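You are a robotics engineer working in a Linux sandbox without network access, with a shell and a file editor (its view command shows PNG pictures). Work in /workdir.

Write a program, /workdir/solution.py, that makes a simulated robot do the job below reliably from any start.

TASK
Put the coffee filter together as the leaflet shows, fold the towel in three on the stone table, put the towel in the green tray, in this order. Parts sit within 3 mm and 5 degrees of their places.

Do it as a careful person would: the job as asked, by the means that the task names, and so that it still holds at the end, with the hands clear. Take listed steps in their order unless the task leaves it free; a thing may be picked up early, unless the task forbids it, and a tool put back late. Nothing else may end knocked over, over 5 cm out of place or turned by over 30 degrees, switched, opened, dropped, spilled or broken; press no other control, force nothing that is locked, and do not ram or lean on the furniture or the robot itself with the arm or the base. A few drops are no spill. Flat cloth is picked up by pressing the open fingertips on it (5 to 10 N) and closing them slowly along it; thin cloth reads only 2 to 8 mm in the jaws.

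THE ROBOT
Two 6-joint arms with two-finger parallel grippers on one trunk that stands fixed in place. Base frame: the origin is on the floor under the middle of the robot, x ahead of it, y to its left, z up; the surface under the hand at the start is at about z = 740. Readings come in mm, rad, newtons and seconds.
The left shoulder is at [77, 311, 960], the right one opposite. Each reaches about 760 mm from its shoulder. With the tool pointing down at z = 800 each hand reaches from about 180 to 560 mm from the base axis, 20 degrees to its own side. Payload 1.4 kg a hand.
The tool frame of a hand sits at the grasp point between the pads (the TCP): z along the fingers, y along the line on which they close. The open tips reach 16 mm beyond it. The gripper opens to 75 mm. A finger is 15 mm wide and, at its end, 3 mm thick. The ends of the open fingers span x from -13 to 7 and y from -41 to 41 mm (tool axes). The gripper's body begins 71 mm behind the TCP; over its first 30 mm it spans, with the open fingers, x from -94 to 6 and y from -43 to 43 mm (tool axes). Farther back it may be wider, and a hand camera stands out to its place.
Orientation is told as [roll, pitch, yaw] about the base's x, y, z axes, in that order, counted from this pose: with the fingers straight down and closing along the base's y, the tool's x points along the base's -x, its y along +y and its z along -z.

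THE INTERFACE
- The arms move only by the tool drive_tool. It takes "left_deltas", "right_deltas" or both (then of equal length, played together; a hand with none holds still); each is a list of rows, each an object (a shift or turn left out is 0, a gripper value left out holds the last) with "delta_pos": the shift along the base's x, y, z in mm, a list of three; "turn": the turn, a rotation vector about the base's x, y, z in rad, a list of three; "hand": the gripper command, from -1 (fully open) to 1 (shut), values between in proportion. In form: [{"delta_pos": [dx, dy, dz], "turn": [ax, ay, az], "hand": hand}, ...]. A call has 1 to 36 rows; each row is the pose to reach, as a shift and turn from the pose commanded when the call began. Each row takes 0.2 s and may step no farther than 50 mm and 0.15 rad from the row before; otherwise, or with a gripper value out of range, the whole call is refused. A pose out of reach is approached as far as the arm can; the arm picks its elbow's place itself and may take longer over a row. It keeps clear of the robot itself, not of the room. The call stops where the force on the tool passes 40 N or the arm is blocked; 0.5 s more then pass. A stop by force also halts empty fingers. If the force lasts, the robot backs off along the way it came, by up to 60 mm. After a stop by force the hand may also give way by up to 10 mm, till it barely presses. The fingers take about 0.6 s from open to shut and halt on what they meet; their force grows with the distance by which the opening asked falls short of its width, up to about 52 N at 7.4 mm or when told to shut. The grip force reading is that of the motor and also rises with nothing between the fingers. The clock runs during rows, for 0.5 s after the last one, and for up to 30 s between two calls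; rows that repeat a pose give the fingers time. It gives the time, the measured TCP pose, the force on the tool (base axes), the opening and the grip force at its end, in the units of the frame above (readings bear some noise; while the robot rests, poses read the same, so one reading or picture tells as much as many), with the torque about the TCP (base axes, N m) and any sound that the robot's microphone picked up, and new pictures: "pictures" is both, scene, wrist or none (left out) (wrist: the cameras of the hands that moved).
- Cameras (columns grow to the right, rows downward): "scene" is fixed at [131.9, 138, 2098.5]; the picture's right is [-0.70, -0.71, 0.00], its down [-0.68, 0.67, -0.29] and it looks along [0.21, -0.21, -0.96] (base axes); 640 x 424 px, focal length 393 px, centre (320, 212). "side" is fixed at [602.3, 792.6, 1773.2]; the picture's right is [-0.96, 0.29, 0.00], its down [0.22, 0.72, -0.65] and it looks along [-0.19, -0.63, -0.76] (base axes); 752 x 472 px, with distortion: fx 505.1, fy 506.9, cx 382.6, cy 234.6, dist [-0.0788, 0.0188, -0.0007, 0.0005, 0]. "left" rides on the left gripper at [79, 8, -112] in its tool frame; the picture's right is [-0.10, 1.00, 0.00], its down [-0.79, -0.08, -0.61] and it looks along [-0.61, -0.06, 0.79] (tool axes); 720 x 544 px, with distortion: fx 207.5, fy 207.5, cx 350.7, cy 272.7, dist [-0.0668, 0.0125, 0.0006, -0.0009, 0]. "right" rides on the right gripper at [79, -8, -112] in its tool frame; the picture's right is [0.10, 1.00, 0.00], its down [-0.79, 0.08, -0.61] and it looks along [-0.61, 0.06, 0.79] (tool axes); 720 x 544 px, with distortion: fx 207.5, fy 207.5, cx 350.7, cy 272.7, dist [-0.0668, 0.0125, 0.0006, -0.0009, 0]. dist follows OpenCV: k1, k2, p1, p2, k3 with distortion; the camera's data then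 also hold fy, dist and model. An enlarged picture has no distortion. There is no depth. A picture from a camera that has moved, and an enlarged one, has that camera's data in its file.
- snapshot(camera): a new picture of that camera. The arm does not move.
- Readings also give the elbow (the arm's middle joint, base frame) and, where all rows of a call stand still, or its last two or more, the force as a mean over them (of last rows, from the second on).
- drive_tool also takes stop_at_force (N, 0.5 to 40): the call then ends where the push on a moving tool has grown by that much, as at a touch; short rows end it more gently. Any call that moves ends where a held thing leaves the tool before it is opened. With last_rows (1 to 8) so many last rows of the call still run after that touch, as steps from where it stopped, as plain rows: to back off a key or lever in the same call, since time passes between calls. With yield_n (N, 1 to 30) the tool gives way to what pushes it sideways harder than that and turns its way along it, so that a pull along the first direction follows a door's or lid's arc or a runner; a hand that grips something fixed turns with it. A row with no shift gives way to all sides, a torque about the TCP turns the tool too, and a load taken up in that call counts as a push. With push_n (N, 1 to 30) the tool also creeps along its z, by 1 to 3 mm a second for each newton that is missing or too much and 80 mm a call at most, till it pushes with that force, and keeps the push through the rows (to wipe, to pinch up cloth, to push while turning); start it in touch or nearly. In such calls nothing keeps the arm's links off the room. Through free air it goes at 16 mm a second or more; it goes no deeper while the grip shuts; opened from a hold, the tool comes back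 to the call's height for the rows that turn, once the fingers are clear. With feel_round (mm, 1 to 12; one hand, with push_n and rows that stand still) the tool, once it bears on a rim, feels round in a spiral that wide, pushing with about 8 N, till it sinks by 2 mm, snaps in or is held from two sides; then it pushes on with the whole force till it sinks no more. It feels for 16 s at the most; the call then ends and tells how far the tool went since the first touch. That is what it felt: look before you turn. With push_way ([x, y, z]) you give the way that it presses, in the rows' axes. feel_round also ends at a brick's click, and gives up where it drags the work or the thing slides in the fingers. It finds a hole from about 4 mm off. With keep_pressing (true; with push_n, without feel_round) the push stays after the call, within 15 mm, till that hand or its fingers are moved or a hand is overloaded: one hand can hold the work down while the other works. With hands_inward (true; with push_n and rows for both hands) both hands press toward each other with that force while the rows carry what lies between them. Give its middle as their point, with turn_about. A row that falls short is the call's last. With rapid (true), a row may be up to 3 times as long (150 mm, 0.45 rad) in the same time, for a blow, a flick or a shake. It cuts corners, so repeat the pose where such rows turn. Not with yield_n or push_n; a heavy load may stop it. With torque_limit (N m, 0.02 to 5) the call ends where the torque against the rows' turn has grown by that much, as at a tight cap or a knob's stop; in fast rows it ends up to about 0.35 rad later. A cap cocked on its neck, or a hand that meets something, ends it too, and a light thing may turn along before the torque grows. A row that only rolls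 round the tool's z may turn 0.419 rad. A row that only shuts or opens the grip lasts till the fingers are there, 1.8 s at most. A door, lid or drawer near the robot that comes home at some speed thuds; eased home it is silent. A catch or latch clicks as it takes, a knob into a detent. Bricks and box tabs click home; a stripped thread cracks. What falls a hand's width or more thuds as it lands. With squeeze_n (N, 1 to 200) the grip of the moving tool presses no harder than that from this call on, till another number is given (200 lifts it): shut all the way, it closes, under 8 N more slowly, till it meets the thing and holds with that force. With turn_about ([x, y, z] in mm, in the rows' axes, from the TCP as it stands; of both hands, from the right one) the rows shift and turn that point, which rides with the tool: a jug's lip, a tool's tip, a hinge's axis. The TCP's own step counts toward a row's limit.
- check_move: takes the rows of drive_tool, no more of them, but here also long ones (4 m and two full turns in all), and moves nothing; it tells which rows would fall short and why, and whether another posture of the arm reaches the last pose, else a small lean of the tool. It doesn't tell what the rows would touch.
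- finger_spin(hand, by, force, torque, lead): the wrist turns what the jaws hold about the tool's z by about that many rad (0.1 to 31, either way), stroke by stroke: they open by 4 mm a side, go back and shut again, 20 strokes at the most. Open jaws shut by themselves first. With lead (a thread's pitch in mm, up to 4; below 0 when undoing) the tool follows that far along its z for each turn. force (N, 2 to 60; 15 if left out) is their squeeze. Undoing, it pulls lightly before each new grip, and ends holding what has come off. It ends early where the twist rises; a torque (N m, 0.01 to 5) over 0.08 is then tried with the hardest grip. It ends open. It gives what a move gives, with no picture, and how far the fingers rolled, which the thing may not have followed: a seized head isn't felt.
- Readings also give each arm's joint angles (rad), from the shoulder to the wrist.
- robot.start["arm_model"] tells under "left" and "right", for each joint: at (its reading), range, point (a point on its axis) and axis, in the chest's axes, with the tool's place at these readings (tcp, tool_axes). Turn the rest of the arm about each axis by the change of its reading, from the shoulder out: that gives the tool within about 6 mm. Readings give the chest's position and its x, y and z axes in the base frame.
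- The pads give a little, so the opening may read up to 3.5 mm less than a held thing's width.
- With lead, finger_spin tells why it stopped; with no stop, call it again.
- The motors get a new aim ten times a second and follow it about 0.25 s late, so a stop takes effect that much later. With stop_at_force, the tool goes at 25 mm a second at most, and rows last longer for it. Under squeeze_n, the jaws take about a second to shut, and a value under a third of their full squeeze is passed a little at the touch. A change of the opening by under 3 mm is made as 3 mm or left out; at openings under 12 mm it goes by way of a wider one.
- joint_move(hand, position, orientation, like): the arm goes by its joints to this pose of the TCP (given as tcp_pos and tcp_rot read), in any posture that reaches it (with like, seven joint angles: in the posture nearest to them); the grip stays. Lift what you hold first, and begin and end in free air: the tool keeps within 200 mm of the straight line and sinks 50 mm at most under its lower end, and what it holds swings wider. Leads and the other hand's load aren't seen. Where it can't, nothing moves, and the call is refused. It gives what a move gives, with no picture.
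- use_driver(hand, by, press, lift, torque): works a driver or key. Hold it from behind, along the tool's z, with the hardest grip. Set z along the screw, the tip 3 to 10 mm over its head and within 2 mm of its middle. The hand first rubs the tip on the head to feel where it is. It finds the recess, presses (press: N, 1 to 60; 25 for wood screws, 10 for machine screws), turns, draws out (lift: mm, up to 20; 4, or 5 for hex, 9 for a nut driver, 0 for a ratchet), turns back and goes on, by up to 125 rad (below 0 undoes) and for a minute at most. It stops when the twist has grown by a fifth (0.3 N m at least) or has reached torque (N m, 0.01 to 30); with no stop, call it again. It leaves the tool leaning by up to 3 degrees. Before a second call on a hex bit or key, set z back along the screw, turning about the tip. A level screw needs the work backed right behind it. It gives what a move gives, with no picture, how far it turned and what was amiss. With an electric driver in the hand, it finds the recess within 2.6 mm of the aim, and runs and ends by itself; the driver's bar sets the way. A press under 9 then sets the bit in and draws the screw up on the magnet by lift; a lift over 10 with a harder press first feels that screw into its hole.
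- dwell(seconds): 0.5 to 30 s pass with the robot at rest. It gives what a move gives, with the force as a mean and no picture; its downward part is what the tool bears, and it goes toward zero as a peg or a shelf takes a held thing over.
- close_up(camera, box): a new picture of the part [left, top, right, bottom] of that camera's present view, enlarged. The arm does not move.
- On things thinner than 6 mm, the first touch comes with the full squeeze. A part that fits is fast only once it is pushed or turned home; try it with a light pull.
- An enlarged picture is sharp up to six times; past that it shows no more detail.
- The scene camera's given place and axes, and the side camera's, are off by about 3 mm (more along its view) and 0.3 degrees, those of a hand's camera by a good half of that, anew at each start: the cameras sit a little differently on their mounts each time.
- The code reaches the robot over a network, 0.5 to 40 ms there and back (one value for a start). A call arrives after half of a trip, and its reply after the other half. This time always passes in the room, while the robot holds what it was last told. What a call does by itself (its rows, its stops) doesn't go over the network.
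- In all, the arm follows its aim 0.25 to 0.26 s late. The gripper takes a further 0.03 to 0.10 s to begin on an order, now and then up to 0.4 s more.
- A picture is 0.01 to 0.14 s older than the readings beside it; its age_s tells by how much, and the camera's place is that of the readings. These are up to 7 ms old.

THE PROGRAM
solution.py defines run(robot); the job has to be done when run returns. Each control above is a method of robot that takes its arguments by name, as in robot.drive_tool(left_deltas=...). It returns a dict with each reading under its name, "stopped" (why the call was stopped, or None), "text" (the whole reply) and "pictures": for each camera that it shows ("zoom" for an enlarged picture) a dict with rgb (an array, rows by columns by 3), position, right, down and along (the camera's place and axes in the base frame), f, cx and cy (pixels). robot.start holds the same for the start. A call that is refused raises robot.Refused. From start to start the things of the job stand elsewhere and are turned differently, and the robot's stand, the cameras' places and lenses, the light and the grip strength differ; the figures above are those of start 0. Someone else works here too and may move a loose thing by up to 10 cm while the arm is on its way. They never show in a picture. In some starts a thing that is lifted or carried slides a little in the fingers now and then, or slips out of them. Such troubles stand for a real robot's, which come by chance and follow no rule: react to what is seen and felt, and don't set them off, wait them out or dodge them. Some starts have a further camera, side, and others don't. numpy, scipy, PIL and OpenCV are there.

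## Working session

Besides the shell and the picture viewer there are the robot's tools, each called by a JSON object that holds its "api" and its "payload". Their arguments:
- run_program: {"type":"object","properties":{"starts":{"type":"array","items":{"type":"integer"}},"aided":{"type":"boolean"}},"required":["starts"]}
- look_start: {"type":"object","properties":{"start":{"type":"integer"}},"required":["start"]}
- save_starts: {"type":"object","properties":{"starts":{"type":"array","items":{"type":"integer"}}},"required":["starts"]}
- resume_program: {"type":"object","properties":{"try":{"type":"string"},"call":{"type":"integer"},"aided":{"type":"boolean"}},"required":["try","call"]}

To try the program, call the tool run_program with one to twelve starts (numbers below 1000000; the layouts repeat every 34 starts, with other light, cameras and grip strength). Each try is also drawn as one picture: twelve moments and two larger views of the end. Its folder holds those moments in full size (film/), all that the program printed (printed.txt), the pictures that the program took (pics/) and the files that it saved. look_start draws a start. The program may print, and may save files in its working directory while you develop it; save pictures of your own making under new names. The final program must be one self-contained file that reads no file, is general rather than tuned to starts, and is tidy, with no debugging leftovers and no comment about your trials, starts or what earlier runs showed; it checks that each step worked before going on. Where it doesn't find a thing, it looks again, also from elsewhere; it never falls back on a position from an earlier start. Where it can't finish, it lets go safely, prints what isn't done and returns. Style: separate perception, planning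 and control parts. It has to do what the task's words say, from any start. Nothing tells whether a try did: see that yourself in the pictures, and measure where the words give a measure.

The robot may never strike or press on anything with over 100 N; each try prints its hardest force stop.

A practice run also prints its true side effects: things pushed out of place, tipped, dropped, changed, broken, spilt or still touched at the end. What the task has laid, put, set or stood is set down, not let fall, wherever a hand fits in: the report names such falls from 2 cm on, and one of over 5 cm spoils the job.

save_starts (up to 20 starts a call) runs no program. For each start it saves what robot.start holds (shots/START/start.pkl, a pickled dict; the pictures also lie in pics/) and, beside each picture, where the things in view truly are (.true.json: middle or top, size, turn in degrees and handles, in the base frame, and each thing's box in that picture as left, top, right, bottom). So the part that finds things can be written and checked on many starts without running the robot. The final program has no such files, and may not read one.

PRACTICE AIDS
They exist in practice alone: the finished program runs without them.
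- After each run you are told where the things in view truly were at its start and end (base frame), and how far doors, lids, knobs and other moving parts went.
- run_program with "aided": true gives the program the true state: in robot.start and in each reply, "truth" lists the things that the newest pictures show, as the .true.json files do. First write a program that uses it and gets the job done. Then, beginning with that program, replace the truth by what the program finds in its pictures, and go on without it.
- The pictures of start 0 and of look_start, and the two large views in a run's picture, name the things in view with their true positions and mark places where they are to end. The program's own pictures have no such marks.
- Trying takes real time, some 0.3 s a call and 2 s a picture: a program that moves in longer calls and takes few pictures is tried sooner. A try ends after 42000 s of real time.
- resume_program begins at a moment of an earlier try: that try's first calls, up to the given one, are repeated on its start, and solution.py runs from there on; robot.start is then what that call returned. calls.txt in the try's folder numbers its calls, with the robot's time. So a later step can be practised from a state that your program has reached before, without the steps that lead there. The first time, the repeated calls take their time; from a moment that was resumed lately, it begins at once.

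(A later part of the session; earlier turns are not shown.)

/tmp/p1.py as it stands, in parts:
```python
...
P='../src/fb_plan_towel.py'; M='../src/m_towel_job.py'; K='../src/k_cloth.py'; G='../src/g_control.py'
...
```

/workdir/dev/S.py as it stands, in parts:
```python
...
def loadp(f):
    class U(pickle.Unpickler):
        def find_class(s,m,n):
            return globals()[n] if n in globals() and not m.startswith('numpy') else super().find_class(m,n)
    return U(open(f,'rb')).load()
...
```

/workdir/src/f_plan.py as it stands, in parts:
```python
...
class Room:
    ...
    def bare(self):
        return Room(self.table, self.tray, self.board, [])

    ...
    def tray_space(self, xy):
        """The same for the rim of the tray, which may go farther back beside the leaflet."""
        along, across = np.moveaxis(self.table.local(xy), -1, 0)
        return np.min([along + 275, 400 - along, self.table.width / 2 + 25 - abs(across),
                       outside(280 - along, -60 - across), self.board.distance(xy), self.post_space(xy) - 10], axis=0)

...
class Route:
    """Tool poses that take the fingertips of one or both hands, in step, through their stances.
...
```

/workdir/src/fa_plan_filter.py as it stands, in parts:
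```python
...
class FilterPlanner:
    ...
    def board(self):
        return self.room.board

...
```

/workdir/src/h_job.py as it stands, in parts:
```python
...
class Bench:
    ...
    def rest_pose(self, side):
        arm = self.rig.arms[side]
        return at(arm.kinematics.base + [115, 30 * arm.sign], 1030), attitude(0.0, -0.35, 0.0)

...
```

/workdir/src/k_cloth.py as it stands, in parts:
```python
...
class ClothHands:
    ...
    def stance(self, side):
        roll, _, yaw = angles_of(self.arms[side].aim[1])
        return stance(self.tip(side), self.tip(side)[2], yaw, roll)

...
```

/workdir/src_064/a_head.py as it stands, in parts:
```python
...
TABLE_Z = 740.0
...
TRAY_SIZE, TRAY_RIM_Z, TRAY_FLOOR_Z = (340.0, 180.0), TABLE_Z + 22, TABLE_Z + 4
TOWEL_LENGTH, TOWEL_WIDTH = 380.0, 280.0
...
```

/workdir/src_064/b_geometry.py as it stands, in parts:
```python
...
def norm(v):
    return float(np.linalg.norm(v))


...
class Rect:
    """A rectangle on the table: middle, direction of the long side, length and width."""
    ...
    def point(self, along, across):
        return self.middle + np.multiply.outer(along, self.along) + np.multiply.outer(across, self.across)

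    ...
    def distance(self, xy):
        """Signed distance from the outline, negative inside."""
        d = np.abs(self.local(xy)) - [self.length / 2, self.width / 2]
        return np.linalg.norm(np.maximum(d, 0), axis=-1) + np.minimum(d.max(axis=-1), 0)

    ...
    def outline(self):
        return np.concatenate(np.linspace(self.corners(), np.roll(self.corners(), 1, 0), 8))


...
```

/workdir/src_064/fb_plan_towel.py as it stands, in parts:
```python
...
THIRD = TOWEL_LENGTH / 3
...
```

```bash
cd /workdir/dev; cat > t91.py <<'E'
from S import *
for f in ('068_start270/trouble_655.pkl','068_start116/trouble_457.pkl'):
    J=loadp('/workdir/runs/'+f); P=J.planner; B=J.bench; rig=J.rig; rig.is_clear=lambda p:True
    for s,a in rig.arms.items(): a.aim=B.rest_pose(s)
    room=P.room; print(f,P.lane.middle,P.lane.angle,'table',room.table.middle,room.table.angle,'board',room.board.middle)
    def margin(lane,along,roll):
        # least 'across' at which the left hand still pinches
        for a in range(200,-100,-10):
            if Route(room.bare(),P.arms,{'left':[stance(lane.point(along,a),TABLE_Z,lane.angle,roll)]},np.inf).lack>0: return a+10
        return -100
    for angle in (0.2,0.35,0.5,0.65,0.8):
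      best=[]
      for mid in itertools.product(range(440,621,20),range(-280,41,20)):
        lane=Rect(mid,angle,0,0); towel=Rect(lane.point(10-THIRD,0),angle,2*THIRD+20,TOWEL_WIDTH).outline()
        edge=-room.table.distance(towel).max(); brd=min(room.board.distance(towel).min(),room.tray.distance(towel).min())
        tr=room.tray_space(Rect(lane.point(-10,0),angle+np.pi/2,*TRAY_SIZE).outline()).min()
        if edge>-45 and brd>0 and tr>0 and norm(lane.point(-20,100)-[60,300])<580:
            m=margin(lane,-20,.06),margin(lane,-150,.22)
            best.append((max(m[0]-100,m[1]-100),mid,int(edge),int(brd),int(tr),m))
      for b in sorted(best)[:4]: print('  ',angle,b)
E
time python3 t91.py
```

```text
068_start270/trouble_655.pkl [ 520. -180.] 0.5 table [ 401.4 -363.9] -0.8441349584138562 board [643.41  12.47]
   0.35 (50, (480, -200), -43, 59, 9, (110, 150))
   0.35 (50, (520, -180), -32, 86, 20, (110, 150))
   0.35 (60, (500, -200), -30, 70, 23, (120, 160))
   0.35 (60, (520, -200), -17, 80, 33, (130, 160))
   0.5 (50, (540, -140), -18, 65, 0, (110, 150))
   0.5 (60, (480, -180), -28, 72, 1, (120, 160))
   0.5 (60, (520, -160), -16, 93, 13, (120, 160))
   0.5 (70, (440, -220), -25, 17, 4, (130, 170))
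   0.65 (60, (440, -200), -5, 37, 0, (120, 160))
   0.65 (60, (520, -140), 2, 101, 9, (120, 160))
   0.65 (60, (540, -120), 0, 72, 7, (120, 160))
   0.65 (70, (480, -180), 5, 75, 12, (130, 170))
   0.8 (60, (440, -200), 12, 47, 2, (120, 160))
   0.8 (60, (460, -180), 10, 75, 1, (120, 160))
   0.8 (70, (480, -180), 23, 89, 14, (130, 170))
   0.8 (70, (500, -160), 22, 117, 12, (130, 170))
068_start116/trouble_457.pkl [ 460. -180.] 0.0 table [ 268.27 -328.13] -0.839438619952522 board [585.38  43.66]
   0.2 (-30, (440, -140), -24, 74, 7, (10, 70))
   0.2 (-20, (460, -160), 3, 74, 7, (40, 80))
   0.2 (-10, (440, -160), -9, 88, 21, (30, 90))
   0.2 (0, (480, -180), 32, 73, 7, (70, 100))
   0.35 (-30, (440, -120), -14, 77, 10, (20, 70))
   0.35 (-10, (440, -140), 0, 91, 24, (40, 90))
   0.35 (-10, (460, -140), 13, 77, 10, (50, 90))
   0.35 (10, (440, -160), 15, 105, 38, (60, 110))
   0.5 (-60, (440, -60), -29, 54, 1, (-10, 40))
   0.5 (-50, (440, -80), -14, 68, 5, (10, 50))
   0.5 (-30, (440, -100), 0, 82, 16, (30, 70))
   0.5 (-20, (460, -100), 13, 68, 2, (40, 80))
   0.65 (-50, (440, -60), 5, 75, 12, (10, 50))
   0.65 (-30, (440, -80), 19, 88, 27, (30, 70))
   0.65 (-30, (460, -60), 18, 60, 2, (20, 70))
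   0.65 (-20, (440, -100), 34, 102, 39, (40, 80))
   0.8 (-50, (440, -40), 9, 73, 0, (10, 50))
   0.8 (-40, (440, -60), 24, 87, 15, (20, 60))
   0.8 (-30, (440, -80), 38, 101, 29, (30, 70))
   0.8 (-30, (460, -60), 37, 73, 13, (30, 70))
real	0m7.539s
user	0m7.696s
sys	0m0.040s
```

```bash
cd /workdir/dev; cat t86.py; echo ------; cat t82.py; echo -----; cat cv.py
```

```text
from cv import *
def report(P):
    L=P.lane; out=[]
    for span in (250,330,412):
        w=next((w for w in P.lays(span) if P.fits(w)),None)
        out.append(w and (int(L.local(w['left'][0])[0]),*((L.local(w['left'][1])+L.local(w['right'][1]))/2).round().astype(int).tolist(),int(w['left'][1][2]-740)))
    w=next((w for w in P.forward_lays(245) if P.fits(w)),None)
    return out,w and [int(L.local(p)[0]) for p in w['left']],{k:v is not None for k,v in P.tail_lines.items()}
for s in (48,66):
  for shift in ((170,185,200,230) if s==48 else (140,155,170)):
    B,P=corner_bench(s,shift=shift); print(s,shift,P.lane and (P.lane.middle,round(P.lane.angle,2),report(P)))
B,P=corner_bench(66,shift=160)
for w,L in sorted(P.slanting_lanes(),key=by_worth,reverse=True)[:24]:
    P.lane=L; P.tail_lines={s:P.tail_line(s) for s in SIDES}
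    print(int(w),L.middle,round(L.angle,1),P.fits(P.abreast(((45, 0, HEM_HANG_Z, NARROW), (10, 0, TABLE_Z, NARROW + 40), (-2 * THIRD, 0, TABLE_Z + 1, NARROW)))),report(P))
------
from cv import *
for s in (48,66):
    B,P=corner_bench(s); print(s,B.slab('board').middle,P.lane and (P.lane.middle,P.lane.angle),P.tail_lines)
-----
from S import *
K=2.0
def Pm(p): return (int((400-p[1])/K),int((950-p[0])/K))
def base_map(s):
    v=View(start(s%34)['pictures']['scene'])
    x,y=np.mgrid[950:-200:-K,400:-950:-K]; px=v.project(np.c_[x.ravel(),y.ravel(),0*x.ravel()+740]).reshape(*x.shape,2).astype(np.float32)
    return np.clip(cv2.remap(v.rgb,px[...,0],px[...,1],cv2.INTER_LINEAR)*1.0,0,255).astype(np.uint8),np.stack([x,y],-1)
def poly(im,r,c,t=1): cv2.polylines(im,[np.array([Pm(p) for p in r.corners()])],True,c,t)
def corner_bench(s,run='059',shift=None):
    B,n,T=loadp(f'/workdir/runs/{run}_start{s}/ck_cal.pkl'); rig=B.rig; rig.is_clear=lambda p:True
    def post(): bd=B.slab('board'); B.posts=[(*min((bd.point(a,0) for a in(-112,112)),key=lambda p:p[0]),28.,892.)]
    post(); P=TowelPlanner(B.room,rig); g=board_aside(B.room)
    B.slabs['board']=np.r_[g.middle if shift is None else B.slab('board').middle+shift*B.table.across,g.angle]; post()
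    return B,TowelPlanner(B.room,rig)
```

```bash
cd /workdir; ls; ls src dev | head -150; wc -l src/*.py
```

```text
__pycache__
dev
notes
pics
runs
shots
solution.py
src
src_032
src_039
src_044
src_045
src_046
src_049
src_052
src_057
src_058
src_064
start0
dev:
S.py
cal0.py
cal1.py
cal2.py
cal3.py
calv.py
calw.py
calx.py
cl0.py
cl1.py
common.py
cv.py
e1.py
e10.py
e11.py
e12.py
e13.py
e14.py
e15.py
e16.py
e17.py
e18.py
e19.py
e2.py
e20.py
e21.py
e22.py
e23.py
e3.py
e30.py
e31.py
e32.py
e33.py
e34.py
e35.py
e4.py
e40.py
e41.py
e42.py
e43.py
e44.py
e5.py
e6.py
e7.py
e8.py
e9.py
ed.py
ends.py
fl.py
harness.py
lg.sh
lib0.py
lib1.py
lib1b.py
m.png
m2.png
mk.sh
mont.py
off.py
pick.py
res.sh
t1.py
t10.py
t11.py
t12.py
t13.py
t14.py
t15.py
t16.py
t17.py
t18.py
t19.py
t2.py
t20.py
t21.py
t22.py
t23.py
t24.py
t25.py
t26.py
t27.py
t28.py
t29.py
t3.py
t30.py
t31.py
t32.py
t33.py
t34.py
t35.py
t36.py
t37.py
t38.py
t39.py
t4.py
t40.py
t41.py
t42.py
t43.py
t44.py
t45.py
t46.py
t47.py
t48.py
t49.py
t5.py
t50.py
t51.py
t52.py
t53.py
t54.py
t55.py
t56.py
t57.py
t58.py
t59.py
t6.py
t60.py
t61.py
t62.py
t63.py
t64.py
t65.py
t66.py
t67.py
t68.py
t69.py
t7.py
t70.py
t71.py
t72.py
t73.py
t74.py
t75.py
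t76.py
t77.py
t78.py
t79.py
t8.py
t80.py
t81.py
t82.py
t83.py
t84.py
t85.py
t86.py
t9.py
t90.py
t91.py
    23 src/a_head.py
   282 src/b_geometry.py
   172 src/d_room.py
   170 src/dd_parts.py
   264 src/e_towel.py
   167 src/f_plan.py
   189 src/fa_plan_filter.py
   323 src/fb_plan_towel.py
   121 src/fc_plan_tray.py
   286 src/g_control.py
   122 src/h_job.py
   140 src/k_cloth.py
   440 src/l_filter_job.py
   357 src/m_towel_job.py
    26 src/n_run.py
  3082 total
```

```bash
cd /workdir; cat src/fb_plan_towel.py
```

```text
# ======================================================================== planning: the towel

THIRD = TOWEL_LENGTH / 3
CORNER_HANG_Z, HEM_HANG_Z = TABLE_Z + 470, TABLE_Z + TOWEL_LENGTH + 5
NEAR, NARROW, SHORT_SPAN = -2 * THIRD, 195.0, TOWEL_WIDTH + 25
LEANS = (0, 0.5, 0.8)
OTHER = {"left": "right", "right": "left"}


def hang_depth(span):
    """How far the towel hangs from two corners held this far apart."""
    return TOWEL_LENGTH if span < SHORT_SPAN else TOWEL_LENGTH * TOWEL_WIDTH / (span + 45)


class Pinch:
    """A pinch at the towel's outline.

    The inner finger lands on the cloth and stays there; the outer one lands beside the cloth, a little
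    lower, and sweeps the edge up against it. A narrow tip is taken between both fingers.
    """

    GAP, BITE, INSET = 8.0, 28.0, 16.0

    def __init__(self, edge, yaw):
        self.edge, self.yaw = edge, yaw
        jaws = left_of(heading(yaw))
        if abs(edge.outward @ jaws) < 0.6:
            self.width, self.roll, self.sweep, self.xy = 62.0, 0.0, np.zeros(2), edge.point - 28 * edge.outward
        else:
            outer, thick = np.sign(edge.outward @ jaws), edge.layers > 1
            bite = self.BITE if edge.flat else 42.0 if thick else 40.0
            self.width, self.roll = self.GAP + bite, -outer * (0.22 if thick else 0.06)
            self.sweep = -outer * jaws * self.width / 2 * (edge.flat or thick)
            self.xy = edge.point - outer * jaws * (bite - self.GAP) / 2
            if edge.flat:
                self.xy = self.xy - edge.body * (STRIPE_INSET - self.INSET)

    def shifted(self, way):
        other = copy.copy(self)
        other.xy = self.xy + way
        return other

    def again(self):
        """The pinch for another try: farther into flat cloth, else as for an edge of several layers."""
        if self.edge.flat:
            return self.shifted(-6 * self.edge.outward)
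        other = Pinch(Edge(self.edge.point, self.edge.outward, layers=2), self.yaw)
        return other.shifted(self.xy - other.xy)

    def at(self, z):
        return stance(self.xy, z, self.yaw, self.roll)

    def way(self):
        return [self.at(z) for z in (TRAVEL_Z, TABLE_Z + 45, TABLE_Z + 8)]


class TowelPlanner:
    """Chooses where to take the towel, and its ways over the lane between the tray and the board."""

    def __init__(self, room, rig):
        self.room, self.rig, self.arms = room, rig, rig.arms
        self.missed = []
        self.lane = self.find_lane()
        self.tail_lines = {side: self.lane and self.tail_line(side) for side in SIDES}

    def fits(self, ways, step=np.inf, gap=-np.inf):
        route = Route(self.room, self.arms, ways, step)
        return route.lack <= 0 and route.arm_gap > gap and (
            step == np.inf or route.arm_gap > 100 or self.rig.is_clear(route.paths()))

    def hold(self, side, xy, z, yaw, roll=0.0):
        """The stance of a hand that carries cloth. Far to the side of its shoulder it leans, to reach farther."""
        aside = (xy - self.arms[side].kinematics.base) @ left_of(heading(yaw))
        lean = np.clip((aside - np.clip(aside, -330, 330)) / 150, -1, 1) * np.interp(z - TABLE_Z, (0, 1, 400), LEANS)
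        return stance(xy, z, yaw, max(lean, roll, key=abs))

    def abreast(self, places, lane=None):
        """Ways of both hands side by side through places (along, aside, z, span)."""
        lane = lane or self.lane
        return {side: [self.hold(side, lane.point(along, aside + arm.sign * span / 2), z, lane.angle)
                       for along, aside, z, span in places] for side, arm in self.arms.items()}

    def through(self, side, places):
        """A way of one hand through places (xy, z), facing away from its shoulder."""
        return {side: [stance(xy, z, self.arms[side].kinematics.bearing(xy)) for xy, z in places]}

    def first_fit(self, choices, step=np.inf):
        ways = next((ways for ways in choices if self.fits(ways, step)), None)
        if ways is None:
            raise Failure("the hands have no room to lay the towel")
        return ways

    def straight_lanes(self):
        """Strips between the tray and the board, each with its worth."""
        table, tray, board = self.room.table, self.room.tray, self.room.board
        along = np.arange(-2 * THIRD - 20, 21, 20.0)
        for far, aside, turn in itertools.product(range(45, 130, 20), range(-150, 151, 10), (0, -0.08, 0.08)):
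            lane = Rect(table.point(far, aside), table.angle + turn, 0, 0)
            points = lane.point(along, 0 * along)
            width = 2 * min(tray.distance(points).min() + 12, board.distance(points).min() - 12)
            if width > TOWEL_WIDTH + 20 and abs(lane.middle[1]) < 260:
                drawback = 0.25 * abs(lane.middle[1]) + 200 * abs(turn) + 0.3 * abs(far - 85)
                yield min(width, 400) - drawback - max(lane.middle[0] - 575, 0), lane

    def slanting_lanes(self):
        """The same for a robot that stands at a slant to the table: strips with room for the tray beyond them."""
        room, bases = self.room, [arm.kinematics.base for arm in self.arms.values()]
        for angle, *middle in itertools.product(np.arange(0, 0.51, 0.1), range(440, 561, 20), range(-280, 1, 20)):
            lane = Rect(middle, angle, 0, 0)
            towel = Rect(lane.point(10 - THIRD, 0), angle, 2 * THIRD + 20, TOWEL_WIDTH).outline()
            space = min(2 * room.floor_space(towel).min() + 25,
                        room.tray_space(Rect(lane.point(-10, 0), angle + np.pi / 2, *TRAY_SIZE).outline()).min())
            places = (-260, 0, HEM_HANG_Z + 15, 250), (-150, 0, TABLE_Z, TOWEL_WIDTH + 110)
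            if space > 0 and self.fits(self.abreast(places, lane)):
                yield min(space, 40) - 0.6 * max(norm(lane.middle - base) for base in bases), lane

    def find_lane(self):
        """The roomiest strip for the towel that both hands reach, or None. Its middle is where the far edge lies."""
        places = (45, 0, HEM_HANG_Z, NARROW), (10, 0, TABLE_Z, NARROW + 40), (-2 * THIRD, 0, TABLE_Z + 1, NARROW)
        for lanes in (self.straight_lanes, self.slanting_lanes):
            for _, lane in sorted(lanes(), key=by_worth, reverse=True)[:150]:
                if self.fits(self.abreast(places, lane)):
                    return lane
        return None

    def pinches(self, side, edge, exact=False):
        """The pinches that this hand can make at an edge, the best first."""
        arm, found = self.arms[side], []
        bearing = arm.kinematics.bearing(edge.point)
        slants = {0: 0.0} if exact or edge.flat else {0: 0.0, 0.5: 0.5, -0.5: 0.5}
        if edge.flat and not exact:
            slants[0.5 * np.sign(edge.outward @ left_of(edge.body))] = 0.4
        if edge.breadth < 36 and not edge.flat:
            slants = {np.pi / 2: 0.0, np.pi / 2 + 0.4: 0.3, np.pi / 2 - 0.4: 0.3, 0: 0.6}
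        for slant, flip in itertools.product(slants, (0, np.pi)):
            pinch = Pinch(edge, bearing + wrap(angle_of(edge.outward) - np.pi / 2 + slant + flip - bearing))
            fingers = pinch.xy + np.outer([-1, 1], left_of(heading(pinch.yaw))) * (pinch.width / 2 + 5)
            astride = np.ptp(np.sign(self.room.tray.distance(fingers))) > 0
            if abs(pinch.yaw - bearing) < 2.0 and self.room.finger_space(fingers).min() > 5 and not astride:
                route = Route(self.room, self.arms, {side: [pinch.at(TABLE_Z)]}, np.inf)
                if route.lack <= 0:
                    tilt = route.tilts[side][-1]
                    skid = 22 * max(tilt - 0.15, 0) * heading(pinch.yaw)
                    found.append((tilt + slants[slant] + 0.2 * abs(pinch.yaw - bearing), pinch.shifted(-skid)))
        return [pinch for _, pinch in sorted(found, key=by_worth)]

    def pinch_at(self, side, edge, other=None):
        """The best pinch at an edge, or None. With the other hand's stance, one from which both can lift."""
        for pinch in self.pinches(side, edge):
            if self.fits({side: pinch.way()}, 60.0, 30.0) and (other is None or any(
                    map(self.fits, self.gathers({side: pinch.at(TABLE_Z), OTHER[side]: other}, HEM_HANG_Z, 215)))):
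                return pinch
        return None

    def first_pinch(self, cloth):
        """The hand and the pinch most likely to take the towel by one corner alone."""
        def worth(choice):
            side, edge = choice
            striped = any(norm(corner.point - edge.point) < 40 for corner in cloth.corners)
            far = norm(edge.point - self.arms[side].kinematics.base)
            return (edge.flat + 0.4 * striped - edge.breadth / 40 + norm(edge.point - cloth.middle) / 150
                    - max(far - 520, 0) / 200 + 0.2 * (side == "left") - 3 * (self.tail_lines[side] is None)
                    - sum(norm(edge.point - point) < 30 for point in self.missed))

        for side, edge in sorted(itertools.product(SIDES, cloth.tips), key=worth, reverse=True):
            pinch = self.pinch_at(side, edge)
            if pinch:
                return side, pinch
        raise Failure("no hand can take the towel where it lies")

    def hem(self, cloth, sense):
        """A short edge that shows whole and points away from the robot (sense 1) or toward it (-1), or None."""
        return next((hem for hem in cloth.hems
                     if sense * hem.frame.along @ self.lane.along > 0.8 and hem.overhang < 40), None)

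    def side_pinches(self, edges, yaw):
        """The pinches that can be made together at the towel's left and right edges, with both hands facing one way."""
        pinches = {side: pinch for side, edge in edges.items() for pinch in self.pinches(side, edge, True)
                   if abs(wrap(pinch.yaw - yaw)) < 0.1}
        ways = {side: pinch.way() + [pinch.shifted(pinch.sweep).at(TABLE_Z)] for side, pinch in pinches.items()}
        return pinches if ways and self.fits(ways, 60.0) else {}

    def hem_pull(self, side, pinch):
        """The way on which one hand draws a hem by its corner to its place in the lane."""
        goal = self.lane.point(-20, self.arms[side].sign * (TOWEL_WIDTH / 2 - Pinch.BITE))
        return {side: [self.hold(side, goal, TABLE_Z + 14, self.lane.angle)]}

    def gathers(self, stances, z, span):
        """Ways from these stances up and round till the hands stand abreast; they differ in when the hands turn."""
        left, right = (stances[side] for side in SIDES)
        middle, apart = (left + right)[:2] / 2, (left - right)[:2]
        turn = wrap(self.lane.angle + np.pi / 2 - angle_of(apart))
        level = max(left[2], right[2], TABLE_Z + 170)
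        shares = (0.0, 0.2, 0.4, 0.6, 0.8, 1.0)
        for aside, *timing in itertools.product((0, -40, 40), *[(1.0, 0.3, 3.0)] * 2):
            ways = {}
            for (side, start), power in zip(stances.items(), timing):
                spread = self.arms[side].sign * unit(apart) * np.clip(NARROW - norm(apart), 0, 30) / 2
                ways[side] = [np.r_[start[:2] + spread, max(start[2], TABLE_Z + 70), start[3:]]]
                for u in shares:
                    width = max(norm(apart) + u * u * (span - norm(apart)), min(norm(apart) + 30 + 150 * u, NARROW))
                    half = heading(angle_of(apart) + u * turn) * width / 2
                    xy = middle + u * (self.lane.point(-90, aside) - middle) + self.arms[side].sign * half
                    yaw = start[3] + u ** power * (self.lane.angle - start[3])
                    ways[side].append(self.hold(side, xy, level + u * (z - level), yaw, (1 - u) * start[4]))
            yield ways

    def lays(self, span):
        """Ways that lay the towel toward the robot from two holds this far apart."""
        depth = hang_depth(span)
        nears = NEAR + np.arange(-25 * (span < SHORT_SPAN), 61, 28)
        for near, low, aside, far in itertools.product(nears, (40, 100),
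                                                       (0, -30, 30, -60, -90, -120), (130, 90, 45, 0)):
            if self.room.table.distance(self.lane.point(near, aside + span / 2)) < 25:
                yield self.abreast([(far, aside, TABLE_Z + depth + 20, span),
                                    (near, aside, TABLE_Z + max(depth - 270, low), span)])

    def forward_lays(self, span):
        """Ways that lay the towel away from the robot by a short edge; first those that leave room for the tray."""
        def is_cramped(end):
            packet = Rect(self.lane.point(end - 250, 0), self.lane.angle + np.pi / 2, TOWEL_WIDTH, THIRD)
            return self.room.tray_space(tray_dock(packet, self.room).outline()).min() < 17

        lays = [(near, near + length) for length in (360, 330, 300) for near in range(-300, -149, 20)]
        for near, end in sorted(lays, key=lambda lay: is_cramped(lay[1] + 15)):
            yield self.abreast([(near, 0, HEM_HANG_Z + 15, span), (end, 0, TABLE_Z + 110, span)])

    def zigzag(self, hem, span):
        """The ways that fold the towel back to its near hem and forward again, a third each time."""
        frame = Rect(hem.frame.middle, hem.frame.angle + np.pi, 0, 0)
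        places = (THIRD + 10, 228), (-5, 105), (35, 85), (80, 42), (THIRD - Pinch.INSET, 12)
        return {side: [self.hold(side, frame.point(along, sign * span / 2), TABLE_Z + height, wrap(frame.angle))
                       for along, height in places] for side, sign in zip(SIDES, (1, -1))}

    def leans(self, stances):
        """Ways in which the hands keep their holds but lean and turn outward, to leave room between them."""
        for leans in itertools.product((0.45, 0.25, 0.0), (-0.45, -0.25, 0.0)):
            yield {side: [self.hold(side, stances[side][:2], stances[side][2], self.lane.angle + lean, -lean)]
                   for side, lean in zip(SIDES, leans)}

    def lookouts(self, side, xy):
        """Places from which a free hand sees the table round a point."""
        arm = self.arms[side]
        for aside, back in ((40, 0), (80, 20), (120, 50), (160, 90), (200, 130)):
            spot = xy + arm.sign * aside * self.lane.across - back * heading(arm.kinematics.bearing(xy))
            yield self.through(side, [(spot, TRAVEL_Z)])

    def over_stand(self, side, swings):
        """Places over the robot's stand where a hand is swung outward by so much, or inward."""
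        arm = self.arms[side]
        return (self.through(side, [(arm.kinematics.base + 135 * heading(arm.sign * swing), TABLE_Z + 280)])
                for swing in swings)

    def tail_line(self, side):
        """Where one hand can let the towel hang and where to it then draws it, away from the other hand; or None."""
        arm, lines = self.arms[side], []
        for along, aside, angle in itertools.product(range(-160, 41, 40), range(-150, 61, 30), np.arange(1.4, 3, 0.25)):
            first = self.lane.point(along, arm.sign * aside)
            last = first + 285 * heading(self.lane.angle + arm.sign * angle)
            points = np.linspace(first, last, 7)
            space = min(self.room.floor_space(points[:5]).min() + 20, self.room.post_space(points).min() - 50,
                        -self.room.table.distance(last) - 10)
            reach = max(norm(first - self.arms[OTHER[side]].kinematics.base), norm(first - arm.kinematics.base) - 90)
            if space > 0:
                lines.append((2 * min(space, 100) - max(reach - 470, 0) - 20 * abs(angle - 2.1), first, last))
        for _, first, last in sorted(lines, key=by_worth, reverse=True)[:80]:
            if self.fits(self.through(side, [(first, CORNER_HANG_Z), (last, TABLE_Z + 250), (last, TABLE_Z + 30)])):
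                return first, last
        return None

    def next_pinch(self, cloth, stances, ages):
        """With the towel laid out from both hands: the hand that is to take a new corner and its pinch, or None.

        Best is a corner of the upper layer that shares a short edge with the one in the other hand.
        A hold that has come to nothing several times may be on several layers, and is given up.
        """
        def worth(choice):
            side, edge = choice
            way = stances[OTHER[side]][:2] - edge.point
            partners = unit(way) @ edge.outward < -0.85 and abs(norm(way) - TOWEL_WIDTH + 50) < 70
            return partners + edge.corner + 2 * uncovered[edge] + 0.1 * ages[side] + norm(way) / 800

        uncovered = {edge: cloth.uncovered(edge) for edge in cloth.corners
                     if min(norm(edge.point - hold[:2]) for hold in stances.values()) > 100}
        sides = [side for side in SIDES if ages[OTHER[side]] < max(3, ages[side] + 1)]
        for side, edge in sorted(itertools.product(sides, uncovered), key=worth, reverse=True):
            pinch = self.pinch_at(side, edge, stances[OTHER[side]])
            if pinch:
                return side, pinch
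        return None

    def packet(self, cloth):
        """The rectangle of the folded towel, with its length pointing left and its width toward the robot."""
        box = cloth.box()
        return Rect(box.middle, self.lane.angle + np.pi / 2 + wrap(box.angle - self.lane.angle - np.pi / 2, np.pi),
                    box.length, box.width)

    @staticmethod
    def grip_inset(cloth, packet):
        """How far in from the far side of the folded towel the fingers cover both the lower fold and the upper hem."""
        stripe = max(cloth.stripes, key=lambda stripe: stripe.length)
        hem = packet.width / 2 + packet.local(stripe.middle)[1] - STRIPE_INSET
        fold = 0 if hem > 6 else max(1.2 * (packet.width - THIRD - 2), 0)
        return max(fold + 15, hem + 9)

    def draw_in(self, packet, inset, inward):
        """The pinches at the far corners of the folded towel, and the ways that draw it over the rim into the tray.

        The bottom layer hangs on the fold that is held, and nothing leaves the ground by more than the rim needs.
        """
        tray = self.room.tray
        tray = Rect(tray.middle, packet.angle + wrap(tray.angle - packet.angle, np.pi), *TRAY_SIZE)
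        edges = {side: Edge(packet.point(arm.sign * (packet.length / 2 - inward), inset - packet.width / 2),
                            arm.sign * packet.along, layers=3) for side, arm in self.arms.items()}
        pinches, ways = self.side_pinches(edges, packet.angle - np.pi / 2), {}
        for side, pinch in pinches.items():
            first = pinch.xy + pinch.sweep + 8 * edges[side].outward
            last = tray.point(packet.local(first)[0], packet.local(edges[side].point)[1] - 4)
            ways[side] = [self.hold(side, first + u * (last - first), TABLE_Z + height, pinch.yaw, (1 - u) * pinch.roll)
                          for u, height in ((0.04, 40), (0.25, 54), (0.75, 48), (1.0, 16))]
        return pinches, ways
```

```bash
cd /workdir; cat src/m_towel_job.py
```

```text
# ======================================================================== the job: the towel

class TowelJob:
    """Open the towel, fold it in three and lay it in the tray.

    The towel is opened by going from hold to hold. Hung from one hand, its lowest point is a corner;
    laid from two corners, it shows the others; laid from the corners of a short edge, it lies flat.
    """

    PATIENCE = 4500.0

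    def __init__(self, bench):
        self.bench, self.rig = bench, bench.rig
        self.hands = ClothHands(bench)
        self.planner = TowelPlanner(bench.room, self.rig)
        self.span, self.ages = NARROW, dict.fromkeys(SIDES, 0)
        self.by_hem, self.folded, self.refusals = False, False, 0
        self.home = self.tray_rest = bench.slab("tray")
        self.errand, self.views_in_tray, self.board_home = None, [], None
        self.tray_steps = self.thin_grips = self.wedged_grips = 0

    def make_room(self):
        """Push the board aside if it lies where both hands have to work."""
        if not self.planner.lane:
            self.board_home = self.bench.slab("board")
            self.shove_board(board_aside(self.bench.room))
            self.planner = TowelPlanner(self.bench.room, self.rig)
        if not self.planner.lane:
            raise Failure("there is no free place on the table that both hands reach")

    def return_board(self):
        if self.board_home and not self.shove_board(self.board_home):
            raise Failure("the hands do not get it there")

    def run(self):
        self.make_room()
        troubles = 0
        while self.rig.time < self.PATIENCE:
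            self.hands.open_empty()
            held = self.hands.holding()
            try:
                if (self.from_table, self.from_one_hand, self.from_both_hands)[len(held)]():
                    return
            except Failure:
                self.put_down()
                troubles += 1
                if troubles > 12:
                    raise
        self.put_down()
        raise Failure("the towel does not come to lie right")

    def plan_anew(self):
        planner = TowelPlanner(self.bench.room, self.rig)
        if planner.lane:
            self.planner = planner

    # ---- looking

    def off_limits(self, xy):
        room = self.bench.room
        return (room.table.distance(xy) > 40) | (room.board.distance(xy) < 4)

    def look(self, camera, middle, half):
        """The cloth round a place, in an enlarged picture."""
        view = self.rig.close_up(camera, at(middle + half * heading(np.arange(16) * np.pi / 8), TABLE_Z))
        arms = [arm for side, arm in self.rig.arms.items() if side != camera]
        return Cloth(view, middle, half, self.bench.table_colours[camera], self.off_limits,
                     lambda xy: behind_robot(arms, view.position, xy))

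    def overviews(self):
        """Pictures of the table: from the scene camera with the hands parked, then from each hand."""
        self.bench.park()
        view = self.rig.picture("scene")
        if self.bench.find_again(view) and not self.errand:
            self.plan_anew()
        self.planner.room = self.bench.room
        yield "scene", view
        for side in SIDES:
            self.go(self.planner.lookouts(side, self.planner.lane.point(-THIRD, 0)), 45.0, best_tilt=0.35)
            yield side, self.rig.picture(side)
            self.bench.park([side])

    def survey(self):
        """The whole towel, wherever it lies."""
        for camera, view in self.overviews():
            place = find_towel(view, self.bench.table.middle, self.bench.table_colours[camera], self.off_limits)
            cloth = place and self.look(camera, place[0], max(place[1], 110) + 65)
            if cloth and (cloth.tips or self.folded and self.views_in_tray):
                return self.look_again(cloth) if camera == "scene" and not cloth.is_whole() else cloth
        raise Failure("the towel is not to be seen")

    def look_again(self, cloth):
        """A fuller view of a towel that an arm or a shelf hides in part from the scene camera."""
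        side, middle = min(SIDES, key=lambda side: norm(self.hands.tip(side)[:2] - cloth.middle)), cloth.middle
        outward = self.rig.arms[side].sign * self.rig.arms[side].kinematics.bearing(middle) > 0.9
        self.go(self.planner.over_stand(side, (-0.7, -0.3) if outward else (1.4, 1.1, 0.8, 0.25)), best_tilt=0.35)
        views = [cloth, self.look("scene", middle, 260.0)]
        if self.folded and not views[-1].is_whole() and not any(view.is_whole() for view in self.views_in_tray):
            self.go(self.planner.lookouts(side, middle), 45.0, openings={side: FULL_OPENING}, best_tilt=0.35)
            views.append(self.look(side, middle, 230.0))
        self.bench.park()
        return max(views[::-1], key=lambda view: view.area * bool(view.tips))

    def hanging_length(self, side):
        """How far the towel hangs from one hand, as the other one sees it."""
        other, tip = self.rig.arms[OTHER[side]], self.hands.tip(side)
        if other.sign * other.kinematics.bearing(tip) < -0.85:
            self.go(self.planner.over_stand(other.side, (-0.7, -0.4, 0.0)), best_tilt=0.35)
        self.rig.stand({other.side: [0.0]})
        view = self.rig.close_up(other.side, around(tip - [0, 0, 300], 190))
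        return float(np.clip(hang_length(view, tip, self.bench.table_colours[other.side]) - 20, 200, 430))

    def accepts(self, flaw):
        """Whether a flaw of so many mm will do. Each refusal makes the next verdict a little milder."""
        good = flaw < 14 + 6 * self.refusals
        self.refusals += not good
        return good

    def is_neat(self, cloth):
        """Whether the folded towel will do. A fresh fold must leave a margin for its way into the tray."""
        flaw = cloth.fold_flaw()
        return flaw < 32 and (self.tray_steps > 0 or self.accepts(flaw - 6))

    # ---- handling

    def go(self, choices, step=40.0, **options):
        """Follow the first of these ways that is clear."""
        self.hands.carry(self.planner.first_fit(choices, step), step, **options)

    def take(self, pinches):
        """Pinch, trying a hand that misses once more; lets go of all if one stays empty."""
        held = self.hands.pinch(pinches)
        missed = {side: pinch.again() for side, pinch in pinches.items() if side not in held}
        if missed:
            self.hands.let_go(missed)
            held += self.hands.pinch(missed)
        for side, pinch in pinches.items():
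            self.ages[side] = 0
            if side not in held:
                self.planner.missed.append(pinch.edge.point)
        if len(held) < len(pinches):
            self.hands.let_go(pinches)
        self.span, self.by_hem = NARROW, False
        return len(held) == len(pinches)

    def both_hold(self):
        return len(self.hands.holding()) == 2

    def put_down(self):
        """Lower what the hands still hold to the table and let go."""
        sides = self.hands.holding()
        if sides:
            middle = np.mean([self.hands.tip(side)[:2] for side in sides], axis=0)
            ways = ({side: [self.hands.stance(side) * [1, 1, 0, 1, 1]
                            + stance(share * (self.planner.lane.point(-130, 0) - middle), TABLE_Z + height, 0)]
                     for side in sides} for height in (25, 70, 140) for share in (1.0, 0.6, 0.3, 0.0))
            way = next((way for way in ways if self.planner.fits(way, 40.0)), None)
            if way:
                self.hands.carry(way)
            self.hands.let_go(sides)

    def lift(self):
        """Lift the towel with both hands till it hangs; tells whether both still hold it."""
        stances = {side: self.hands.stance(side) for side in SIDES}
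        self.go(self.planner.gathers(stances, TABLE_Z + hang_depth(self.span) + 25, max(self.span - 20, NARROW)))
        return self.both_hold()

    def stretch(self, step, most):
        """Draw the hanging towel taut; tells whether both hands still hold it."""
        planner, hands = self.planner, self.hands
        along, aside = planner.lane.local(hands.tip("left") / 2 + hands.tip("right") / 2)
        for span in np.arange(self.span, most, step):
            way = planner.abreast([(along, aside, TABLE_Z + hang_depth(self.span) + 25, span)])
            if not self.both_hold() or not planner.fits(way):
                break
            hands.carry(way)
            if hands.tension() > 3.2:
                break
        self.span = max(hands.span() - 5, NARROW)
        return self.both_hold()

    def lay(self):
        spans = np.arange(self.span - 18 * (self.span > SHORT_SPAN), NARROW - 1, -50)[:3]
        self.go(itertools.chain(*map(self.planner.lays, spans)))
        self.ages = {side: 0 if self.span > TOWEL_LENGTH + 10 else age + 1 for side, age in self.ages.items()}
        return self.both_hold()

    def turn_back(self):
        """Turn the end that hangs from the hands back on to the towel and let go."""
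        lane, hold, hands = self.planner.lane, self.planner.hold, self.hands
        end = -THIRD - Pinch.INSET - 12
        hands.carry({side: [hold(side, lane.point(along, lane.local(hands.tip(side))[1]), TABLE_Z + height, lane.angle)
                            for along, height in ((end - 65, 85), (end - 35, 42), (end, 12))] for side in SIDES}, 30.0)
        hands.smooth_out()

    def fold(self):
        """Lay the towel away from the robot and, if its near edge lies well, fold it; tells whether it has."""
        planner, hands = self.planner, self.hands
        self.go(planner.forward_lays(self.span), best_tilt=0.5)
        hem = self.both_hold() and planner.hem(self.look("scene", planner.lane.point(-130, 0), 240.0), -1)
        if hem and self.accepts(hem.flaw):
            hands.carry(planner.zigzag(hem, self.span), (40.0, 25.0, 25.0, 25.0, 20.0), best_tilt=0.5)
            self.folded = self.both_hold()
            self.tray_steps = self.thin_grips = self.wedged_grips = 0
            hands.smooth_out()
        return self.folded

    # ---- the next step, by how the towel is held

    def from_table(self):
        """Go on with the towel as it lies; tells whether the job is done."""
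        cloth, planner = self.survey(), self.planner
        in_tray = planner.room.tray.distance(cloth.points).max() < 8
        self.views_in_tray = self.views_in_tray + [cloth] if in_tray else []
        self.folded = self.folded and (in_tray or self.tray_steps < 7 and self.is_neat(cloth))
        if self.folded and not in_tray:
            return self.into_tray(cloth)
        self.folded = self.folded and self.is_neat(max(self.views_in_tray[::-1], key=Cloth.is_whole))
        if self.errand:
            self.tray_rest = self.errand.home if self.folded else self.errand.outpost
            if not lies_at(planner.room.tray, self.tray_rest, 15):
                if not self.slide_tray(self.tray_rest, cloth.box()):
                    raise Failure("the hand has no room to slide the tray back")
                return False
        if self.folded:
            return True
        if self.errand:
            self.errand = None
            self.plan_anew()
        hem = planner.hem(cloth, 1)
        pinches = planner.side_pinches(hem.corners, hem.frame.angle) if hem else {}
        if len(pinches) == 2:
            if self.take(pinches):
                self.span, self.by_hem = max(self.hands.span() - 4, NARROW), self.accepts(hem.flaw)
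        elif self.take(pinches or dict([planner.first_pinch(cloth)])) and pinches:
            self.go([planner.hem_pull(*pinches.popitem())], 20.0)
            self.hands.let_go(self.hands.holding())
        return False

    def from_one_hand(self):
        """Let the towel hang, lay its lower end out and take that with the other hand."""
        planner, hands = self.planner, self.hands
        side, = hands.holding()
        other = OTHER[side]
        self.bench.park([other])
        if planner.tail_lines[side] is None:
            return self.put_down()
        first, last = planner.tail_lines[side]
        hands.carry({side: [hands.raised(side, TABLE_Z + 160)] + planner.through(side, [(first, CORNER_HANG_Z)])[side]})
        if not hands.holding([side]):
            return
        length = self.hanging_length(side)
        keep = length > 340
        places = [(first, TABLE_Z + length + 25), (first + 0.3 * (last - first), TABLE_Z + length - 35),
                  (last, TABLE_Z + max(length - 235, 30)), (last, TABLE_Z + 30)]
        hands.carry(planner.through(side, places[:-1] if keep else places))
        if not keep:
            hands.let_go([side])
            self.bench.park([side])
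        spot = first + 0.25 * (last - first)
        self.go(planner.lookouts(other, spot), 45.0, openings={other: FULL_OPENING}, best_tilt=0.35)
        cloth, hold = self.look(other, spot, 180.0), hands.stance(side) if keep else None
        pinch = cloth.tips and planner.pinch_at(other, cloth.tip(unit(first - last)), hold)
        if pinch:
            self.take({other: pinch})
            self.span = length - 60 if keep else NARROW
        elif keep:
            self.bench.park([other])
            hands.carry(planner.through(side, [(last, TABLE_Z + 30)]))
            hands.let_go([side])

    def from_both_hands(self):
        """Fold the towel if it hangs by a whole hem. Otherwise lay it out, for a better hold."""
        by_hem, self.by_hem = self.by_hem, False
        if not self.lift() or not (self.stretch(14.0, TOWEL_WIDTH) if by_hem else self.stretch(24.0, 460.0)):
            return
        if by_hem and (self.fold() or not self.both_hold() or not self.lift()):
            return
        if self.lay():
            cloth = self.look("scene", self.planner.lane.point(-90, 0), 260.0)
            if self.span < SHORT_SPAN and self.planner.hem(cloth, 1):
                self.turn_back()
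            elif self.span < SHORT_SPAN and not by_hem and cloth.breadth_toward(self.planner.lane.along) > 240:
                self.by_hem = True
            else:
                self.change_hold(cloth)

    def change_hold(self, cloth):
        """Let go with one hand and take a corner that lies free with it."""
        planner, hands = self.planner, self.hands
        self.go(planner.leans({side: hands.stance(side) for side in SIDES}))
        side, pinch = (planner.next_pinch(cloth, {side: hands.stance(side) for side in SIDES}, self.ages)
                       or (max(SIDES, key=self.ages.get), None))
        hands.let_go([side])
        corner = pinch and self.look(side, pinch.edge.point, 170.0).corner_near(pinch.edge.point)
        pinch = corner and planner.pinch_at(side, corner, hands.stance(OTHER[side]))
        if pinch:
            self.take({side: pinch})

    def shove_board(self, goal):
        """Push the board, with the filter on it, to a place; tells whether it has got there."""
        bench = self.bench
        for strokes_left in range(10, -1, -1):
            bench.park()
            if not bench.find_again(self.rig.picture("scene")):
                bench.find_again(self.rig.picture("right"))
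            board = bench.slab("board")
            turn = abs(wrap(board.angle - goal.angle, np.pi))
            astray = abs(goal.local(board.middle)[1]) > 15 or turn > 0.3
            stroke = strokes_left and astray and board_stroke(bench.room, self.rig.arms, goal)
            if not stroke:
                return norm(board.middle - goal.middle) < 45 and turn < 0.45
            self.hands.shove(*stroke)

    def slide_tray(self, goal, towel):
        """Take the tray to a place, or look for it if it stays behind; tells whether there is a way to that place."""
        outside_tray = self.planner.room.tray.distance(towel.middle) > 0
        move = self.errand.move(self.planner, goal, towel if outside_tray else None)
        if move and self.hands.slide(*move):
            self.bench.slabs["tray"] = np.r_[goal.middle, goal.angle]
        elif move:
            self.bench.find_again(self.rig.picture("right"))
        return move is not None

    def into_tray(self, cloth):
        """Bring the tray up behind the folded towel or, once it is there, draw the towel in."""
        planner = self.planner
        tray, packet = planner.room.tray, planner.packet(cloth)
        if not self.errand:
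            self.home = self.home if lies_at(tray, self.tray_rest, 25) else tray
            self.errand = TrayErrand(self.home, packet, planner.room.table)
        self.tray_steps += 1
        dock = tray_dock(packet, planner.room)
        if not lies_at(tray, dock, 22) and tray.distance(packet.middle) > 0:
            self.folded = planner.room.tray_space(dock.outline()).min() > 0 and self.slide_tray(dock, packet)
            return
        pinches, ways = planner.draw_in(packet, planner.grip_inset(cloth, packet) + 12 * min(self.thin_grips, 2),
                                        6 * (self.wedged_grips % 2))
        if len(pinches) < 2:
            self.folded = False
        elif self.take(pinches):
            self.draw(ways)

    def draw(self, ways):
        """Lift the folded towel's corners and, if each grip has closed on all the layers, draw it along the ways."""
        hands = self.hands
        hands.carry({side: way[:1] for side, way in ways.items()}, 12.0)
        openings = [arm.opening for arm in hands.arms.values()]
        thin, wedged = min(openings) < 2.35, max(openings) > 8
        if (thin or wedged) and self.thin_grips + self.wedged_grips < 3:
            self.thin_grips, self.wedged_grips = self.thin_grips + thin, self.wedged_grips + wedged
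            hands.carry({side: [at_height(way[0], TABLE_Z + 14)] for side, way in ways.items()}, 12.0)
        else:
            hands.carry({side: way[1:] for side, way in ways.items()}, 20.0)
        hands.smooth_out(TRAY_FLOOR_Z + 2)
```

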